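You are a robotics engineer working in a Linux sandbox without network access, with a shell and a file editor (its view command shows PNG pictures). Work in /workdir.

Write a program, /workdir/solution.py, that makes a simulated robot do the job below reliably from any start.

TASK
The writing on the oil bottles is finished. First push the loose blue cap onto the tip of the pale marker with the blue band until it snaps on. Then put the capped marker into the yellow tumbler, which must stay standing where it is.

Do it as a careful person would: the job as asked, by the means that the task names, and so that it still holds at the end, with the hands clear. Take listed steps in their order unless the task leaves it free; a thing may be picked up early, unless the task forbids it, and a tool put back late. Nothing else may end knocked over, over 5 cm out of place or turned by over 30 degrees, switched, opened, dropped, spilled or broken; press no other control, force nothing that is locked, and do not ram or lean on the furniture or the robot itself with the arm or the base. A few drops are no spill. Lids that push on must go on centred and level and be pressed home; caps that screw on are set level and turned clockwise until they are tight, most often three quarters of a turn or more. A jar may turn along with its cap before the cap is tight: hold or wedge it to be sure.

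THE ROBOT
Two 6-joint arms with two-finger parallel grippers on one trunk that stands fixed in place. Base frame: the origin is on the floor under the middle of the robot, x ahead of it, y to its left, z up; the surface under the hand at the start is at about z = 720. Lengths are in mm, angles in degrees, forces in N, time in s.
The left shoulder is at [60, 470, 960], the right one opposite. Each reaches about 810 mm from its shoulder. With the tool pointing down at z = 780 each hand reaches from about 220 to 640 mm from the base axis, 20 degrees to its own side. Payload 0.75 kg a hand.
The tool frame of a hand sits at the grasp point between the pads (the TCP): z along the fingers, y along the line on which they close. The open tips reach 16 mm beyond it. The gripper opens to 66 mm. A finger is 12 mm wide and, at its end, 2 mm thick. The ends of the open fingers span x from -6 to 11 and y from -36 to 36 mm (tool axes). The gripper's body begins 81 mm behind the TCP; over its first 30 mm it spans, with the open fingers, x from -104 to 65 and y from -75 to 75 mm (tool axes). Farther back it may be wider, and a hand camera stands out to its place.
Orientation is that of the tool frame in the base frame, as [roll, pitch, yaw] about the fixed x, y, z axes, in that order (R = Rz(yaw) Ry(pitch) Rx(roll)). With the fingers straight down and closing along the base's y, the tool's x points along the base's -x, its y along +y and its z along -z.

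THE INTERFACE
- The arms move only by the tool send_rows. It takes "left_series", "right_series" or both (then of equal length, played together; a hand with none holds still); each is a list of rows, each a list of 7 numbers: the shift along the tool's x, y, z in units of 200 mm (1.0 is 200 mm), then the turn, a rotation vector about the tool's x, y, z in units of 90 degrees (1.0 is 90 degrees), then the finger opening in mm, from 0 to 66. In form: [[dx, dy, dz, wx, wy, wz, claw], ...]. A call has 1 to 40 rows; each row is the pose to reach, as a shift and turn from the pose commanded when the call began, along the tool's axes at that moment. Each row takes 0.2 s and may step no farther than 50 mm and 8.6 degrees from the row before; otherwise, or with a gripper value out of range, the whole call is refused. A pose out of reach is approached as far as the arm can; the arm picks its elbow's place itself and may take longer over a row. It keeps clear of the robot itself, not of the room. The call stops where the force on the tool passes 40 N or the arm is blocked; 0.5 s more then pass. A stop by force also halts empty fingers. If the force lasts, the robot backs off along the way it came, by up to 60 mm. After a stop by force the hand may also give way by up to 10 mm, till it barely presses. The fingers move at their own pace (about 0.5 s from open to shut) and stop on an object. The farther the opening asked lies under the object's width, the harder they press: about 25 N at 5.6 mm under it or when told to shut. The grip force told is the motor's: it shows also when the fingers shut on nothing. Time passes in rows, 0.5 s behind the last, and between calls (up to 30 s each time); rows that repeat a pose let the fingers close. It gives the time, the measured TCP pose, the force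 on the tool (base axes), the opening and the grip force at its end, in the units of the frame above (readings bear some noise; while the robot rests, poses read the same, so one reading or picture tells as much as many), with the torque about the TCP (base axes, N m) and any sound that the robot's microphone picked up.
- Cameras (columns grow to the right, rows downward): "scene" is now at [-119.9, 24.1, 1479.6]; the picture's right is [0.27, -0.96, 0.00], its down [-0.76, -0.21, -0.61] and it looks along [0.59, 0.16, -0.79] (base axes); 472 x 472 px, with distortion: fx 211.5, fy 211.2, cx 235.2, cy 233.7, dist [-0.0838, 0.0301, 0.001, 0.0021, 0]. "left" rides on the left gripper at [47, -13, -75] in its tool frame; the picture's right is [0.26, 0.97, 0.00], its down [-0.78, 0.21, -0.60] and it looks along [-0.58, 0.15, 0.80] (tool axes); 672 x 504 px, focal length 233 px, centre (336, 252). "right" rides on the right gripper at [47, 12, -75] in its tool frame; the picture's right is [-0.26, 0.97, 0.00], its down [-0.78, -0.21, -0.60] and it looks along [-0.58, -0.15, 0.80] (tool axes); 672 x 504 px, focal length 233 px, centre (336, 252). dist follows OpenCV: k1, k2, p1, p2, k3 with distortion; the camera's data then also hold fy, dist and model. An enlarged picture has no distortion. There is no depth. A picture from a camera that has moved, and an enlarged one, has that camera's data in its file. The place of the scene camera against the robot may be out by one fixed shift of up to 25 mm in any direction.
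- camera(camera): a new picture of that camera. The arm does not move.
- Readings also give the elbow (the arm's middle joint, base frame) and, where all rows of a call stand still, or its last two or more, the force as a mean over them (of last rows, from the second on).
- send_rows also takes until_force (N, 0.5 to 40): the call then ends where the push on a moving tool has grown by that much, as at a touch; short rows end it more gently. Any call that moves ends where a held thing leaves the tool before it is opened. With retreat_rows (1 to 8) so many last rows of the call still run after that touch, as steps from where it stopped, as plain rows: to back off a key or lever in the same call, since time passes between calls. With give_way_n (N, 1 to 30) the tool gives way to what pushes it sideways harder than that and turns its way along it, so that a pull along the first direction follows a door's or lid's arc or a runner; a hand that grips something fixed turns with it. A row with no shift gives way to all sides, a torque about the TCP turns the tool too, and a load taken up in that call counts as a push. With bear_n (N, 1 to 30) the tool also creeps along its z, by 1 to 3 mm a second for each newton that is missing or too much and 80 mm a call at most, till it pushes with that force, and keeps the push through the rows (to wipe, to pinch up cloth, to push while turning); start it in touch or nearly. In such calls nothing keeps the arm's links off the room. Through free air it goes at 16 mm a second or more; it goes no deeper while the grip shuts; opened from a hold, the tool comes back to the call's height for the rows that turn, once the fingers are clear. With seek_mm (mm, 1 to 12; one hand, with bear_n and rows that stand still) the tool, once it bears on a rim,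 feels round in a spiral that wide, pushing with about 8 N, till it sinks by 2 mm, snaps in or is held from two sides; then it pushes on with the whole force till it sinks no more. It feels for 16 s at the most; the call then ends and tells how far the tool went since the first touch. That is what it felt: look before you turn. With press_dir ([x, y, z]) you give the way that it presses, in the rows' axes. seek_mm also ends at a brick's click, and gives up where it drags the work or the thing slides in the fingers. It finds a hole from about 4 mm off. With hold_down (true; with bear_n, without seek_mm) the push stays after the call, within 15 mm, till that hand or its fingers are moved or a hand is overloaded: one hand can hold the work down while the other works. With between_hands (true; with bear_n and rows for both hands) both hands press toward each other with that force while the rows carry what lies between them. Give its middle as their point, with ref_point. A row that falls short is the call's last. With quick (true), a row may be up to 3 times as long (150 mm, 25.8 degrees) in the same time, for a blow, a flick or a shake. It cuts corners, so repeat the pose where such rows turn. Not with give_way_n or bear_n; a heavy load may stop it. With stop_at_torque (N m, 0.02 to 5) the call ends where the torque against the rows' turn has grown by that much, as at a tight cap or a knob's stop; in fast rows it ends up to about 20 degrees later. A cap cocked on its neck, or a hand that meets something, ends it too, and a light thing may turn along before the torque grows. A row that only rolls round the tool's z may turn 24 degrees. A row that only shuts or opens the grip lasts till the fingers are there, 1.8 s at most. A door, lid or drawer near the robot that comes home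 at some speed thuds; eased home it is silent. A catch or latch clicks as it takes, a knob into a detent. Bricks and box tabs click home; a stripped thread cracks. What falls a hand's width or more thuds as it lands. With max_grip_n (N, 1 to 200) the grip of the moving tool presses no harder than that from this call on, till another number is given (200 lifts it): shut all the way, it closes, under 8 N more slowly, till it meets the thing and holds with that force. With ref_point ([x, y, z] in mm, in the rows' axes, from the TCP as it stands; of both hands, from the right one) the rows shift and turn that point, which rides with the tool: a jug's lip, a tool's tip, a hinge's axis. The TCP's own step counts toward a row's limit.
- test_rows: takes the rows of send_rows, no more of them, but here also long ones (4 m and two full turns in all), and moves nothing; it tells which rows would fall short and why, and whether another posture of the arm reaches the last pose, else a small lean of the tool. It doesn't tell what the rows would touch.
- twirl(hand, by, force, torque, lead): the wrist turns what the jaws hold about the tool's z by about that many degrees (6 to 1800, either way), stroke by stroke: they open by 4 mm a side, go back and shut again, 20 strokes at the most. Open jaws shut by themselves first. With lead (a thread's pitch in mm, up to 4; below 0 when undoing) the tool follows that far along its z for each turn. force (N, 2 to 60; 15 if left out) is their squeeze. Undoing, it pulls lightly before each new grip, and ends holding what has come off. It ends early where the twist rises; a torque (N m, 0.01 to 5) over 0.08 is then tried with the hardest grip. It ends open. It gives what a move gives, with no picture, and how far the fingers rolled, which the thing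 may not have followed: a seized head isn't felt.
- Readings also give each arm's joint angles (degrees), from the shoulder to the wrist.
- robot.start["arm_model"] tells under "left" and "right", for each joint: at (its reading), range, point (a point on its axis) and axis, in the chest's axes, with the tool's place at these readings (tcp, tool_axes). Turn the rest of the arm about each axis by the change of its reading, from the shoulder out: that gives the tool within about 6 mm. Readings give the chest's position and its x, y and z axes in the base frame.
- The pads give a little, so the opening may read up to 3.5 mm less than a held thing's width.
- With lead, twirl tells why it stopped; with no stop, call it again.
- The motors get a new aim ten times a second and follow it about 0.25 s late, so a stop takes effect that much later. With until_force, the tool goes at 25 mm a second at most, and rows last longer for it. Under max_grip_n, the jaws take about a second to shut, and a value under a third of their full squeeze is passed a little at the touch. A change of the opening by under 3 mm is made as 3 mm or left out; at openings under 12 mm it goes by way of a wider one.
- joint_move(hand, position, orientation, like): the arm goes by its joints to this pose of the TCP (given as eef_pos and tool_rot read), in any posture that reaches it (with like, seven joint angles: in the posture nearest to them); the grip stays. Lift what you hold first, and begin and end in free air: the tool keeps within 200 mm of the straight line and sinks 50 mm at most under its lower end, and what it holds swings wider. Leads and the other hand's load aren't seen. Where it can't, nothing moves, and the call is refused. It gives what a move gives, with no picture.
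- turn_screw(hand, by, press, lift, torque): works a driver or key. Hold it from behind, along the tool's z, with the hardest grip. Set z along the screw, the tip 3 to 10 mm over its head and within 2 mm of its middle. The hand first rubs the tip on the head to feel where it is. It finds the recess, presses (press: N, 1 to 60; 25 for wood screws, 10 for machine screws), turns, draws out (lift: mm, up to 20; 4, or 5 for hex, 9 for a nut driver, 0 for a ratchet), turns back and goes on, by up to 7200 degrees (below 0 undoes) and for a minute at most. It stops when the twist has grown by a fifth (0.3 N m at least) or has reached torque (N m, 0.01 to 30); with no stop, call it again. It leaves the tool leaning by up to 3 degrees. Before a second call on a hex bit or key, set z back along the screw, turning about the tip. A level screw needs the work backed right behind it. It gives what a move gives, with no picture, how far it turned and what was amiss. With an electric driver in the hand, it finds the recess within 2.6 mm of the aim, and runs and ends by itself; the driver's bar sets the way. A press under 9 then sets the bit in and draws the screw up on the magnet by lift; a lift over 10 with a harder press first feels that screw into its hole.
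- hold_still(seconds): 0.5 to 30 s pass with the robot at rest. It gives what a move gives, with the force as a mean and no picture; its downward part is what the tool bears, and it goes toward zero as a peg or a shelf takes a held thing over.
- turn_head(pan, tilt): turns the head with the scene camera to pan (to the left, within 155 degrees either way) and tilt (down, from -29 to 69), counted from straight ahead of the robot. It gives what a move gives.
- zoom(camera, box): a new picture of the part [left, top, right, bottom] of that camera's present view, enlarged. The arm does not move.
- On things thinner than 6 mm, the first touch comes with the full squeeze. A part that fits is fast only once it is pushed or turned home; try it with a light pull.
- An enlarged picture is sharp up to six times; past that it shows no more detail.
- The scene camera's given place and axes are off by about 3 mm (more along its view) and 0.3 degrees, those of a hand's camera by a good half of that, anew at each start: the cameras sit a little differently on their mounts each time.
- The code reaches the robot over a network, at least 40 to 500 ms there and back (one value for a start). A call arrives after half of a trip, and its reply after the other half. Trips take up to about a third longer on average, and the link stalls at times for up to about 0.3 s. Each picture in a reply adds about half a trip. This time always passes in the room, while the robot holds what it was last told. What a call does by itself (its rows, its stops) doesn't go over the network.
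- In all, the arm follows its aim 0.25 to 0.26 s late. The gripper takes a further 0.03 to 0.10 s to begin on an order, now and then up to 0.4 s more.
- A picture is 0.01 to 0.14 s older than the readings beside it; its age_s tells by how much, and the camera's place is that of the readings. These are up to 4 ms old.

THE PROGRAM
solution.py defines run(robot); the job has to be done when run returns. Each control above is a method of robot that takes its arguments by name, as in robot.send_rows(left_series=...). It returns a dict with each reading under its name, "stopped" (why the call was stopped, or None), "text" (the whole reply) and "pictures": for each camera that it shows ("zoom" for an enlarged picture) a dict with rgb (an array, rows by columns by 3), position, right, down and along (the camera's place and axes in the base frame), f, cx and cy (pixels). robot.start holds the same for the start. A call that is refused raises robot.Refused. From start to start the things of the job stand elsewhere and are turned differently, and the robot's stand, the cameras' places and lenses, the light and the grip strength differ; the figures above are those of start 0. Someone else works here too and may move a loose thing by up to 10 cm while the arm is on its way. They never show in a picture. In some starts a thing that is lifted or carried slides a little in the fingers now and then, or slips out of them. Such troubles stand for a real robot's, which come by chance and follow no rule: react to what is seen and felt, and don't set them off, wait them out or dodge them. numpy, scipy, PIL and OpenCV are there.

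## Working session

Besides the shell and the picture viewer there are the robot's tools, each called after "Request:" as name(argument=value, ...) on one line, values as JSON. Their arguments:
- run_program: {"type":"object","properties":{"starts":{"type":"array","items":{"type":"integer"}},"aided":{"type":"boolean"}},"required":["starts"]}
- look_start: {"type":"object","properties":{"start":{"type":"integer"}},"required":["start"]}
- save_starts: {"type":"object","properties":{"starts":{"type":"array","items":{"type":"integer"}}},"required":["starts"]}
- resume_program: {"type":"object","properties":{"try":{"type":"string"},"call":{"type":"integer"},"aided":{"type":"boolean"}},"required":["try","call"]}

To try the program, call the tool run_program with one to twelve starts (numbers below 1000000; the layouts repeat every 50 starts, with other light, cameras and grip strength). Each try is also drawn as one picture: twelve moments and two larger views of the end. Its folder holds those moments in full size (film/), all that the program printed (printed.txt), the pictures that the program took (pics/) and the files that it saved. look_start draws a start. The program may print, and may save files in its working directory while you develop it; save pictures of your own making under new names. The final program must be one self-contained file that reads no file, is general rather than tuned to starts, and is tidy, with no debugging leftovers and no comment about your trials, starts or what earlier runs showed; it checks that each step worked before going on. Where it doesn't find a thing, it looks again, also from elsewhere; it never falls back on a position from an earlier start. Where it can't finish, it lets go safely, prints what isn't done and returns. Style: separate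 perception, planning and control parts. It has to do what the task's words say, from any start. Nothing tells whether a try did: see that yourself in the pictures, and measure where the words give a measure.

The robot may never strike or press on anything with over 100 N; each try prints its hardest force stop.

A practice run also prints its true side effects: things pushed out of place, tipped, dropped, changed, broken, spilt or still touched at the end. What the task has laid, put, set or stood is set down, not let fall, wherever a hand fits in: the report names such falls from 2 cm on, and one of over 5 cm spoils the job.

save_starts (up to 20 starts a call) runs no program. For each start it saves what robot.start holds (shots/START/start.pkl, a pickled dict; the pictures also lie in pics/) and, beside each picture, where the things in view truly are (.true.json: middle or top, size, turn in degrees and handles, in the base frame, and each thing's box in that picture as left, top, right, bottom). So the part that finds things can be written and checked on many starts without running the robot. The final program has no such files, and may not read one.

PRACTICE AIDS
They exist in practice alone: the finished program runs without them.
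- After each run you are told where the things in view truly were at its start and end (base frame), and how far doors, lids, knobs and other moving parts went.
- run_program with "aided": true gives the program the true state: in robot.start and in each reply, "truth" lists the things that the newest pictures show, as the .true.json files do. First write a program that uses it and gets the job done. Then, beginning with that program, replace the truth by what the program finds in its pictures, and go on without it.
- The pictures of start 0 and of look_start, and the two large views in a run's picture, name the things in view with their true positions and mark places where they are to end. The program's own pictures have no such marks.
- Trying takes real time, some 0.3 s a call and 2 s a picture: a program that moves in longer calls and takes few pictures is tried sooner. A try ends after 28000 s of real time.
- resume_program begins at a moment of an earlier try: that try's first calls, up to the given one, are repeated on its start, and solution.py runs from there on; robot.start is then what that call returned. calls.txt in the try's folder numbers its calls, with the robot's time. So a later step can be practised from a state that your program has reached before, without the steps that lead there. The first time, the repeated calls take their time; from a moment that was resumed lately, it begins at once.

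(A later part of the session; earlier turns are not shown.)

Request:
run_program(starts=[50,51,54,59,60,52,53,55,57,62,64,65])

```text
start 50: the program ran to its end; ended at 280 s after 174 calls; force stops 0; side effects: none; picture: runs/020_start50/film.png
truly, at the start (base frame, mm): blue marker middle [352.0, 59.0, 729.0], turned -2.0 degrees; yellow tumbler middle [386.0, 231.0, 791.0], turned 48.0 degrees; blue marker cap middle [340.0, -121.0, 738.0], turned -90.0 degrees
truly, at the end (base frame, mm): blue marker middle [395.0, 235.0, 789.0], turned 108.0 degrees; yellow tumbler middle [386.0, 231.0, 791.0], turned 48.0 degrees; blue marker cap middle [412.0, 237.0, 843.0], turned 10.0 degrees; maroon rag middle [617.0, -371.0, 731.0], its own corners [[577.0, -232.0, 721.0], [501.0, -457.0, 727.0], [676.0, -468.0, 724.0], [711.0, -320.0, 725.0]], 63% lying open
truly, parts that move: near sanitiser bottle press disc turns from 0 (shut) to 22 (open) degrees: 14 at the start, 14 to 14 on the way, 14 at the end; first oil bottle press disc turns from 0 (shut) to 22 (open) degrees: 0 at the start, 0 to 0 on the way, 0 at the end
INJ 50 ['dropcap'] (fit 0)
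INJ dropcap at [ 347.4 -121.4  804.7] [-0.  -0.8 -0.6] (fit 6)
Trouble: the right hand doesn't hold the cap (fit 13)
Done: the capped marker stands in the tumbler. (fit 46)
SUM force ['18'] [' snap'] worst [(0.63, (15, 'find_grip')), (0.64, (45, 'watch'))] ['blue 475.'] (fit 46)

start 51: the program ran to its end; ended at 362 s after 229 calls; force stops 0; side effects: none; picture: runs/020_start51/film.png
truly, at the start (base frame, mm): blue marker middle [402.0, 109.0, 729.0], turned -2.0 degrees; yellow tumbler middle [451.0, 284.0, 791.0], turned 156.0 degrees; blue marker cap middle [390.0, -71.0, 738.0], turned -90.0 degrees
truly, at the end (base frame, mm): blue marker middle [461.0, 287.0, 788.0], turned 96.0 degrees; yellow tumbler middle [451.0, 284.0, 791.0], turned 156.0 degrees; blue marker cap middle [477.0, 290.0, 843.0], turned -180.0 degrees
truly, parts that move: near sanitiser bottle press disc turns from 0 (shut) to 22 (open) degrees: 14 at the start, 14 to 14 on the way, 14 at the end
INJ 51 ['dropcaphigh'] (fit 0)
INJ dropcaphigh at [354.  -75.5 903.4] [-0.1  0.1 -1. ] (fit 13)
Trouble: the right hand doesn't hold the cap (fit 13)
Done: the capped marker stands in the tumbler. (fit 66)
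SUM force ['24'] [' thud', ' snap'] worst [(0.05, (22, 'find_grip')), (0.41, (21, 'find_grip'))] ['blue 462.'] (fit 66)

start 54: the program ran to its end; ended at 323 s after 253 calls; force stops 0; side effects: marker/cap on the floor; picture: runs/020_start54/film.png
truly, at the start (base frame, mm): blue marker middle [402.0, 59.0, 729.0], turned -2.0 degrees; yellow tumbler middle [519.0, 144.0, 791.0], turned -156.0 degrees; blue marker cap middle [390.0, -121.0, 738.0], turned -90.0 degrees
truly, at the end (base frame, mm): blue marker middle [298.0, -70.0, 729.0], turned 132.0 degrees; yellow tumbler middle [519.0, 144.0, 791.0], turned -156.0 degrees; maroon rag middle [667.0, -370.0, 731.0], its own corners [[627.0, -232.0, 721.0], [551.0, -457.0, 727.0], [726.0, -468.0, 724.0], [761.0, -320.0, 725.0]], 63% lying open
truly, parts that move: near sanitiser bottle press disc turns from 0 (shut) to 22 (open) degrees: 14 at the start, 14 to 14 on the way, 14 at the end
INJ 54 ['droploose'] (fit 0)
INJ droploose at [346.5 -53.  795.5] [ 0.2  0.2 -1. ] (fit 16)
Trouble: the loosely capped marker is not seen where it should be (fit 17)
Trouble: the cap is not to be seen (fit 18)
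Trouble: the cap is not to be seen (fit 19)
Trouble: the cap is not to be seen (fit 20)
Trouble: the cap is not to be seen (fit 21)
Trouble: the cap is not to be seen (fit 22)
Trouble: the cap is not to be seen (fit 23)
Trouble: the cap is not to be seen (fit 24)
Trouble: the cap is not to be seen (fit 25)
Not done: the cap is not snapped onto the marker. (fit 25)
Not done: the marker is not in the tumbler. (fit 25)
SUM force [] [' thud, thud, thud, thud', ' thud, thud'] worst [(0.0, (17, 'watch')), (0.79, (12, 'find_grip'))] [] (fit 25)

start 59: the program ran to its end; ended at 216 s after 126 calls; force stops 0; side effects: none; picture: runs/020_start59/film.png
truly, at the start (base frame, mm): blue marker middle [352.0, 59.0, 729.0], turned -2.0 degrees; yellow tumbler middle [286.0, 202.0, 791.0], turned 69.0 degrees; blue marker cap middle [340.0, -121.0, 738.0], turned -90.0 degrees
truly, at the end (base frame, mm): blue marker middle [289.0, 201.0, 789.0], turned 47.0 degrees; yellow tumbler middle [285.0, 202.0, 791.0], turned 69.0 degrees; blue marker cap middle [288.0, 201.0, 846.0], turned 173.0 degrees; maroon rag middle [617.0, -370.0, 731.0], its own corners [[577.0, -232.0, 721.0], [501.0, -457.0, 727.0], [676.0, -468.0, 724.0], [711.0, -320.0, 725.0]], 63% lying open
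truly, parts that move: near sanitiser bottle press disc turns from 0 (shut) to 22 (open) degrees: 14 at the start, 14 to 14 on the way, 14 at the end; first oil bottle press disc turns from 0 (shut) to 22 (open) degrees: 0 at the start, 0 to 0 on the way, 0 at the end
INJ 59 ['dropin'] (fit 0)
INJ dropin at [275.8 206.5 959.5] [-0.1  0.  -1. ] (fit 26)
Trouble: the capped marker is not seen where it should be (fit 27)
Done: the capped marker stands in the tumbler. (fit 29)
SUM force ['18'] [' snap', ' thud'] worst [(0.04, (27, 'watch')), (0.82, (24, 'find_grip'))] ['blue 398.'] (fit 29)

start 60: the program ran to its end; ended at 308 s after 200 calls; force stops 2, the hardest at 40 N; side effects: none; picture: runs/020_start60/film.png
truly, at the start (base frame, mm): blue marker middle [402.0, 59.0, 729.0], turned -2.0 degrees; yellow tumbler middle [432.0, 225.0, 791.0], turned -98.0 degrees; blue marker cap middle [390.0, -121.0, 738.0], turned -90.0 degrees
truly, at the end (base frame, mm): blue marker middle [432.0, 213.0, 789.0], turned 114.0 degrees; yellow tumbler middle [432.0, 225.0, 791.0], turned -98.0 degrees; blue marker cap middle [431.0, 198.0, 844.0], turned 65.0 degrees
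truly, parts that move: near sanitiser bottle press disc turns from 0 (shut) to 22 (open) degrees: 14 at the start, 14 to 14 on the way, 14 at the end; first oil bottle press disc turns from 0 (shut) to 22 (open) degrees: 0 at the start, 0 to 0 on the way, 0 at the end
INJ 60 ['deaf'] (fit 0)
Trouble: the right hand was stopped: stopped in row 2 (right hand): the force on the tool passed its limit at 40 N (the readi (fit 17)
Trouble: the right hand was stopped: stopped in row 2 (right hand): the force on the tool passed its limit at 40 N (the readi (fit 24)
Done: the capped marker stands in the tumbler. (fit 50)
SUM force ['27'] [' snap'] worst [(0.63, (49, 'watch')), (0.75, (36, 'find_grip'))] ['blue 447.'] (fit 50)

start 52: the program ran to its end; ended at 205 s after 145 calls; force stops 0; side effects: none; picture: runs/020_start52/film.png
truly, at the start (base frame, mm): blue marker middle [352.0, 109.0, 729.0], turned -2.0 degrees; yellow tumbler middle [322.0, 296.0, 791.0], turned 117.0 degrees; blue marker cap middle [340.0, -71.0, 738.0], turned -90.0 degrees
truly, at the end (base frame, mm): blue marker middle [332.0, 293.0, 789.0], turned 71.0 degrees; yellow tumbler middle [322.0, 296.0, 791.0], turned 117.0 degrees; blue marker cap middle [348.0, 291.0, 843.0], turned -4.0 degrees; maroon rag middle [617.0, -321.0, 731.0], its own corners [[577.0, -182.0, 721.0], [501.0, -407.0, 727.0], [676.0, -418.0, 724.0], [711.0, -270.0, 725.0]], 63% lying open
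truly, parts that move: near sanitiser bottle press disc turns from 0 (shut) to 22 (open) degrees: 14 at the start, 14 to 14 on the way, 14 at the end
INJ 52 ['dropcap', 'mouthup'] (fit 0)
Trouble: the right hand can't go straight to its goal (fit 6)
Done: the capped marker stands in the tumbler. (fit 37)
SUM force ['24'] [' snap'] worst [(0.52, (29, 'confirm')), (0.63, (36, 'watch'))] ['blue 438.'] (fit 37)

start 53: the program ran to its end; ended at 268 s after 185 calls; force stops 0; side effects: none; picture: runs/020_start53/film.png
truly, at the start (base frame, mm): blue marker middle [352.0, 109.0, 729.0], turned -2.0 degrees; yellow tumbler middle [362.0, 287.0, 791.0], turned 1.0 degrees; blue marker cap middle [340.0, -71.0, 738.0], turned -90.0 degrees
truly, at the end (base frame, mm): blue marker middle [371.0, 291.0, 789.0], turned 102.0 degrees; yellow tumbler middle [362.0, 287.0, 791.0], turned 1.0 degrees; blue marker cap middle [388.0, 293.0, 843.0], turned -17.0 degrees; maroon rag middle [617.0, -320.0, 731.0], its own corners [[577.0, -182.0, 721.0], [501.0, -407.0, 727.0], [676.0, -418.0, 724.0], [711.0, -270.0, 725.0]], 63% lying open
truly, parts that move: near sanitiser bottle press disc turns from 0 (shut) to 22 (open) degrees: 14 at the start, 14 to 14 on the way, 14 at the end; first oil bottle press disc turns from 0 (shut) to 22 (open) degrees: 0 at the start, 0 to 0 on the way, 0 at the end
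INJ 53 ['standbare'] (fit 0)
INJ standbare (fit 13)
Trouble: injected (fit 13)
Done: the capped marker stands in the tumbler. (fit 45)
SUM force ['21'] [' snap'] worst [(0.7, (44, 'watch')), (0.8, (27, 'find_grip'))] ['blue 455.'] (fit 45)

start 55: the program ran to its end; ended at 210 s after 177 calls; force stops 0; side effects: none; picture: runs/020_start55/film.png
truly, at the start (base frame, mm): blue marker middle [352.0, 59.0, 729.0], turned -2.0 degrees; yellow tumbler middle [389.0, 240.0, 791.0], turned 121.0 degrees; blue marker cap middle [340.0, -121.0, 738.0], turned -90.0 degrees
truly, at the end (base frame, mm): blue marker middle [400.0, 243.0, 788.0], turned 92.0 degrees; yellow tumbler middle [389.0, 240.0, 791.0], turned 121.0 degrees; blue marker cap middle [414.0, 251.0, 843.0], turned -164.0 degrees; maroon rag middle [617.0, -370.0, 731.0], its own corners [[577.0, -232.0, 721.0], [501.0, -457.0, 727.0], [676.0, -468.0, 724.0], [711.0, -320.0, 725.0]], 63% lying open
truly, parts that move: near sanitiser bottle press disc turns from 0 (shut) to 22 (open) degrees: 14 at the start, 14 to 14 on the way, 14 at the end; first oil bottle press disc turns from 0 (shut) to 22 (open) degrees: 0 at the start, 0 to 0 on the way, 0 at the end
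INJ 55 ['movecap0', 'movecapped0', 'movemarker0', 'movetumbler'] (fit 0)
INJ move cap 0 [-42.1   5.7   0. ] (fit 1)
Trouble: the cap is not where it was (fit 3)
INJ move marker 0 [-18.9  49.3   0. ] (fit 10)
Trouble: the marker is not where it was (fit 12)
INJ move capped 0 [-41.2  -1.    0. ] (fit 27)
Trouble: the capped marker is not where it was (fit 29)
INJ move tumbler [-74.4  33.9   0. ] (fit 36)
Trouble: the tumbler is not seen where it should be (fit 38)
Done: the capped marker stands in the tumbler. (fit 45)
SUM force ['24'] [' snap'] worst [(0.0, (3, 'confirm')), (0.0, (29, 'confirm'))] ['blue 0.0', 'blue 438.'] (fit 45)

start 57: the program ran to its end; ended at 290 s after 220 calls; force stops 0; side effects: none; picture: runs/020_start57/film.png
truly, at the start (base frame, mm): blue marker middle [402.0, 59.0, 729.0], turned -2.0 degrees; yellow tumbler middle [458.0, 191.0, 791.0], turned 92.0 degrees; blue marker cap middle [390.0, -121.0, 738.0], turned -90.0 degrees
truly, at the end (base frame, mm): blue marker middle [468.0, 198.0, 789.0], turned 90.0 degrees; yellow tumbler middle [458.0, 191.0, 791.0], turned 92.0 degrees; blue marker cap middle [481.0, 205.0, 844.0], turned 13.0 degrees
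truly, parts that move: near sanitiser bottle press disc turns from 0 (shut) to 22 (open) degrees: 14 at the start, 14 to 14 on the way, 14 at the end
INJ 57 ['movecap1', 'movecapped1', 'movemarker1'] (fit 0)
INJ move cap 1 [19.6 48.9  0. ] (fit 1)
Trouble: the right hand doesn't see the cap (fit 3)
INJ move marker 1 [-31.9  31.3   0. ] (fit 10)
Trouble: the left hand doesn't see the marker (fit 12)
INJ move capped 1 [-33.8 -40.    0. ] (fit 27)
Trouble: the left hand doesn't see the capped marker (fit 29)
Trouble: the capped marker is not where it was (fit 32)
Trouble: the capped marker is not where it was (fit 35)
Trouble: the capped marker is not where it was (fit 38)
Trouble: the capped marker is not where it was (fit 41)
Done: the capped marker stands in the tumbler. (fit 52)
SUM force ['27'] [' snap'] worst [(0.0, (3, 'sight')), (0.0, (5, 'confirm'))] ['blue 0.0', 'blue 0.0', 'blue 0.0', 'blue 0.0', 'blue 0.0', 'blue 418.'] (fit 52)

start 62: the program ran to its end; ended at 454 s after 348 calls; force stops 0; side effects: none; picture: runs/020_start62/film.png
truly, at the start (base frame, mm): blue marker middle [352.0, 59.0, 729.0], turned -2.0 degrees; yellow tumbler middle [366.0, 201.0, 791.0], turned -65.0 degrees; blue marker cap middle [340.0, -121.0, 738.0], turned -90.0 degrees
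truly, at the end (base frame, mm): blue marker middle [367.0, 189.0, 788.0], turned 105.0 degrees; yellow tumbler middle [366.0, 201.0, 791.0], turned -65.0 degrees; blue marker cap middle [368.0, 173.0, 844.0], turned 84.0 degrees; maroon rag middle [617.0, -371.0, 731.0], its own corners [[577.0, -232.0, 721.0], [501.0, -457.0, 727.0], [676.0, -468.0, 724.0], [711.0, -320.0, 725.0]], 63% lying open
truly, parts that move: near sanitiser bottle press disc turns from 0 (shut) to 22 (open) degrees: 14 at the start, 14 to 14 on the way, 14 at the end; first oil bottle press disc turns from 0 (shut) to 22 (open) degrees: 0 at the start, 0 to 0 on the way, 0 at the end
INJ 62 ['movecap2', 'movecapped2', 'movemarker2'] (fit 0)
INJ move cap 2 [-39.    3.1   0. ] (fit 1)
Trouble: the right hand doesn't hold the cap (fit 2)
Trouble: the cap is held the other way round (fit 8)
INJ move marker 2 [-18.8 -49.1   0. ] (fit 23)
Trouble: the marker is not seen in the left hand (fit 29)
Trouble: the marker is not where it was (fit 38)
INJ move capped 2 [-38.3 -33.1   0. ] (fit 53)
Trouble: the left hand doesn't hold the capped marker (fit 54)
Trouble: the capped marker is not to be seen (fit 55)
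Trouble: the capped marker is not where it was (fit 58)
Trouble: the capped marker is not to be seen (fit 59)
Trouble: the capped marker is not where it was (fit 62)
Trouble: the capped marker is not to be seen (fit 63)
Done: the capped marker stands in the tumbler. (fit 81)
SUM force ['15'] [' snap'] worst [(0.0, (28, 'find_grip')), (0.0, (29, 'find_grip'))] ['blue 0.0', 'blue 0.0', 'blue 0.0', 'blue 0.0', 'blue 0.0', 'blue 0.0', 'blue 421.'] (fit 81)

start 64: the program ran to its end; ended at 313 s after 198 calls; force stops 0; side effects: none; picture: runs/020_start64/film.png
truly, at the start (base frame, mm): blue marker middle [352.0, 59.0, 729.0], turned -2.0 degrees; yellow tumbler middle [473.0, 236.0, 791.0], turned 69.0 degrees; blue marker cap middle [340.0, -121.0, 738.0], turned -90.0 degrees
truly, at the end (base frame, mm): blue marker middle [481.0, 244.0, 789.0], turned 92.0 degrees; yellow tumbler middle [473.0, 236.0, 791.0], turned 69.0 degrees; blue marker cap middle [490.0, 257.0, 844.0], turned 23.0 degrees; maroon rag middle [617.0, -370.0, 731.0], its own corners [[577.0, -232.0, 721.0], [501.0, -457.0, 727.0], [676.0, -468.0, 724.0], [711.0, -320.0, 725.0]], 63% lying open
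truly, parts that move: near sanitiser bottle press disc turns from 0 (shut) to 22 (open) degrees: 14 at the start, 14 to 14 on the way, 14 at the end
INJ 64 ['dropcaphigh'] (fit 0)
INJ dropcaphigh at [330.2 -57.6 900.8] [-0.1  0.1 -1. ] (fit 13)
Trouble: the right hand doesn't hold the cap (fit 13)
Done: the capped marker stands in the tumbler. (fit 53)
SUM force ['24'] [' thud, thud', ' snap'] worst [(0.65, (15, 'find_grip')), (0.81, (52, 'watch'))] ['blue 438.'] (fit 53)

start 65: the program ran to its end; ended at 357 s after 256 calls; force stops 0; side effects: none; picture: runs/020_start65/film.png
truly, at the start (base frame, mm): blue marker middle [352.0, 59.0, 729.0], turned -2.0 degrees; yellow tumbler middle [365.0, 243.0, 791.0], turned -152.0 degrees; blue marker cap middle [340.0, -121.0, 738.0], turned -90.0 degrees
truly, at the end (base frame, mm): blue marker middle [262.0, -131.0, 729.0], turned -31.0 degrees; yellow tumbler middle [365.0, 243.0, 791.0], turned -152.0 degrees; blue marker cap middle [208.0, -329.0, 731.0], turned -157.0 degrees; maroon rag middle [617.0, -371.0, 731.0], its own corners [[577.0, -232.0, 721.0], [501.0, -457.0, 727.0], [676.0, -468.0, 724.0], [711.0, -320.0, 725.0]], 63% lying open
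truly, parts that move: near sanitiser bottle press disc turns from 0 (shut) to 22 (open) degrees: 14 at the start, 14 to 14 on the way, 14 at the end
INJ 65 ['droploose'] (fit 0)
INJ droploose at [301.3 -82.  798.9] [ 0.1  0.1 -1. ] (fit 16)
Trouble: the loosely capped marker is not seen where it should be (fit 17)
Trouble: the cap is not to be seen (fit 18)
Trouble: the cap is not to be seen (fit 19)
Trouble: the cap is not to be seen (fit 20)
Trouble: the cap is not to be seen (fit 21)
Trouble: the cap is not to be seen (fit 22)
Trouble: the cap is not to be seen (fit 23)
Trouble: the cap is not to be seen (fit 24)
Trouble: the cap is not to be seen (fit 25)
Not done: the cap is not snapped onto the marker. (fit 25)
Not done: the marker is not in the tumbler. (fit 25)
SUM force [] [' thud'] worst [(0.01, (17, 'watch')), (0.75, (12, 'find_grip'))] [] (fit 25)
```

```bash
cd /workdir && wc -l src/*.py && cat build.sh && cat src/a_geometry.py
```

```text
  235 src/a_geometry.py
  593 src/b_perception.py
  393 src/c_planning.py
  197 src/d_control.py
  123 src/debug.py
  457 src/e_task.py
  130 src/faults.py
 2128 total
# build.sh [debug files...]
cd /workdir; cat src/a_geometry.py src/b_perception.py src/c_planning.py src/d_control.py src/e_task.py "$@" > solution.py; python -m py_compile solution.py
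"""Cap the marker, then stand it in the yellow tumbler.

The left hand stands the marker on its rear end; the right hand slips the cap over the nib and presses
it home with its fingertips. The standing marker is then taken from above and lowered into the tumbler.

Lengths are in mm, angles in degrees, forces in N. A pose is a 4 x 4 matrix. The things are bodies
of revolution; the z axis of a thing's pose is its axis.
"""
import itertools
from dataclasses import dataclass

import cv2
import numpy as np
from scipy import ndimage
from scipy.spatial.transform import Rotation

# ======================================================================================
# Geometry and the shapes of the things
# ======================================================================================

X, Y, Z = np.eye(3)
TABLE_Z = 720.0


def unit(v):
    return np.asarray(v, float) / np.linalg.norm(v)


def turn(axis, degrees):
    return Rotation.from_rotvec(unit(axis) * degrees, degrees=True).as_matrix()


def angle_between(a, b):
    return float(np.degrees(np.arccos(np.clip(unit(a) @ unit(b), -1, 1))))


def pose(rotation=np.eye(3), position=(0, 0, 0)):
    result = np.eye(4)
    result[:3, :3], result[:3, 3] = rotation, position
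    return result


def pose_along(position, axis, side=None):
    """The pose with its z along `axis` and its x as near to `side` as can be."""
    z = unit(axis)
    side = np.eye(3)[np.argmin(np.abs(z))] if side is None else side
    y = unit(np.cross(z, side))
    return pose(np.column_stack([np.cross(y, z), y, z]), position)


def inverse(t):
    return pose(t[:3, :3].T, -t[:3, :3].T @ t[:3, 3])


def apply(t, points):
    return np.asarray(points, float) @ t[:3, :3].T + t[:3, 3]


def shifted(t, shift):
    return pose(t[:3, :3], t[:3, 3] + shift)


def twist(step):
    """The pose for a shift and a rotation vector, six numbers."""
    return pose(Rotation.from_rotvec(step[3:], degrees=True).as_matrix(), step[:3])


def step_between(a, b):
    """Shift and rotation vector from pose a to pose b, in the axes of a."""
    d = inverse(a) @ b
    return np.r_[d[:3, 3], Rotation.from_matrix(d[:3, :3]).as_rotvec(degrees=True)]


def on_axis(t, along):
    return t[:3, 3] + along * t[:3, 2]


def heading(degrees):
    return turn(Z, degrees) @ X


def leaning(tilt, way):
    """The upward direction, tilted toward a heading."""
    return turn(np.cross(Z, heading(way)), tilt) @ Z


def aligned(t, axis):
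    """The pose t, turned the shortest way so that its z lies along `axis`."""
    return pose(turn(np.cross(t[:3, 2], axis) + 1e-9, angle_between(t[:3, 2], axis)) @ t[:3, :3], t[:3, 3])


def along(distance):
    return pose(position=distance * Z)


def spun(degrees):
    return pose(turn(Z, degrees))


@dataclass(frozen=True)
class Part:
    """A convex part of one colour: rings (place on the axis, radius), set off along x by `offset`."""
    colour: str
    rings: tuple
    offset: float = 0.0


@dataclass(frozen=True)
class Shape:
    name: str
    parts: tuple
    start: float
    end: float
    radius: float

    @property
    def middle(self):
        return (self.start + self.end) / 2

    @property
    def has_clip(self):
        return any(part.offset for part in self.parts)


def band(colour, start, end, radius=8.9):
    return Part(colour, ((start, radius), (end, radius)))


def cap_parts(top):
    return (Part("blue", ((top, 8.4), (top + 1.2, 8.9), (top + CAP_LENGTH, 9.5))),
            Part("blue", ((top + 2, 2.2), (top + 27, 2.2)), offset=9.9))


# The marker's axis runs from its nib to its rear end, the cap's from its top to its mouth.
MARKER_LENGTH, COLLAR, CAP_LENGTH = 130.0, 25.7, 36.0
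SEATED = COLLAR - CAP_LENGTH        # where the top of a seated cap lies on the marker's axis
TIP = (Part("blue", ((0, 0.7), (3, 2), (6.8, 2))), Part("dark", ((6.8, 3.1), (14, 3.8))),
       Part("dark", ((14, 3.8), (18.7, 6.45), (COLLAR, 6.45))))
BARREL = (band("pale", COLLAR, 31.0, 6.95), band("pale", 31.0, 103.3), band("green", 103.3, 106.3),
          band("pale", 106.3, 108.2), band("blue", 108.2, 114.2), band("pale", 114.2, 116.0),
          band("blue", 116.0, 117.4), band("pale", 117.4, MARKER_LENGTH))
BLUE_BAND = 111.2
MARKER = Shape("marker", TIP + BARREL, 0, MARKER_LENGTH, 9.0)
CAP = Shape("cap", cap_parts(0), 0, CAP_LENGTH, 9.5)
LOOSELY_CAPPED = Shape("loosely capped marker", cap_parts(SEATED - 1) + BARREL, SEATED - 1, MARKER_LENGTH, 9.3)
CAPPED = Shape("capped marker", cap_parts(SEATED) + BARREL, SEATED, MARKER_LENGTH, 9.3)
MARKER_SHAPES = (MARKER, LOOSELY_CAPPED, CAPPED)
TUMBLER_HEIGHT, TUMBLER_FLOOR, TUMBLER_FOOT, TUMBLER_RIM = 141.0, 4.0, 30.3, 46.0
TUMBLER = Shape("tumbler", (Part("yellow", ((0, TUMBLER_FOOT), (TUMBLER_HEIGHT, TUMBLER_RIM))),),
                0, TUMBLER_HEIGHT, TUMBLER_RIM)


def lying(shape, middle, direction):
    """The pose of a thing that lies on the table."""
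    axis = heading(direction)
    return pose_along(np.r_[middle[:2], TABLE_Z + shape.radius] - shape.middle * axis, axis, Z)


def standing(shape, spot):
    """The pose of the tumbler on its foot, of the cap on its mouth or of the marker on its rear end."""
    if shape is TUMBLER:
        return pose(position=np.r_[spot[:2], TABLE_Z])
    return pose_along(np.r_[spot[:2], TABLE_Z + shape.end], -Z)


def is_upright(place):
    return abs(place[2, 2]) > 0.7


def thing_spheres(shape, place):
    """Spheres (x, y, z, radius) that cover a thing."""
    places = np.linspace(shape.start + 6, shape.end - 6, int((shape.end - shape.start) / 15) + 1)
    return np.array([np.r_[on_axis(place, s), shape.radius] for s in places])


class Kinematics:
    """An arm with a turning base, two pitch joints and a spherical wrist, elbow up."""

    def __init__(self, model, chest):
        points = np.array(model["point"], float)
        self.shoulder = points[1] + chest
        self.upper, self.fore, self.hand = (np.linalg.norm(a - b) for a, b in (
            (points[3], points[1]), (points[5], points[3]), (np.array(model["tcp"]), points[5])))
        upper = points[3] - points[1]
        self.crook = np.degrees(np.arctan2(np.hypot(*upper[:2]), upper[2])) - model["at"][1]
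        self.limits = np.array(model["range"], float)[[0, 1, 3, 4, 5, 6]]
        self.limits[4, 0] = 0       # the wrist stays bent one way, clear of its singular posture

    def frames(self, q):
        """Elbow, wrist and tool pose for joint angles."""
        base = turn(Z, q[0])
        elbow = self.shoulder + self.upper * base @ turn(Y, q[1] + self.crook) @ Z
        forearm = base @ turn(Y, q[1] + q[2])
        wrist = elbow + self.fore * forearm @ Z
        tool = forearm @ Rotation.from_euler("ZYZ", q[3:], degrees=True).as_matrix()
        return elbow, wrist, pose(tool, wrist + self.hand * tool @ Z)

    def true_pose(self, q, offsets):
        """The tool pose for joint readings that are out by six angles and a shift."""
        return shifted(self.frames(q + offsets[:6])[2], offsets[6:])

    def solve(self, tool):
        """Joint angles for a tool pose, or None out of reach."""
        to_wrist = on_axis(tool, -self.hand) - self.shoulder
        distance = np.linalg.norm(to_wrist)
        if not 60 < distance < self.upper + self.fore:
            return None
        rise = np.arctan2(np.hypot(*to_wrist[:2]), to_wrist[2])
        spread = self.upper ** 2 - self.fore ** 2
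        upper = np.degrees(rise - np.arccos((distance ** 2 + spread) / (2 * distance * self.upper)))
        fore = np.degrees(rise + np.arccos((distance ** 2 - spread) / (2 * distance * self.fore)))
        base = np.degrees(np.arctan2(to_wrist[1], to_wrist[0]))
        w = (turn(Z, base) @ turn(Y, fore)).T @ tool[:3, :3]
        wrist = np.degrees([np.arctan2(w[1, 2], w[0, 2]), np.arccos(np.clip(w[2, 2], -1, 1)),
                            np.arctan2(w[2, 1], -w[2, 0])])
        return np.r_[base, upper - self.crook, fore - upper + self.crook, wrist]

    def slack(self, q):
        """How far, in degrees, a posture is from joint limits, full stretch and a straight wrist."""
        if q is None:
            return -90.0
        return float(min(np.min(q - self.limits[:, 0]), np.min(self.limits[:, 1] - q),
                         q[2] - self.crook - 8, q[4] - 10))


class Trouble(Exception):
    """A step did not work out."""


class NoWay(Trouble):
    """No plan was found for a step, as things lie and are held."""


class Unseen(Trouble):
    """The pictures don't show a thing where it is thought to be."""
```

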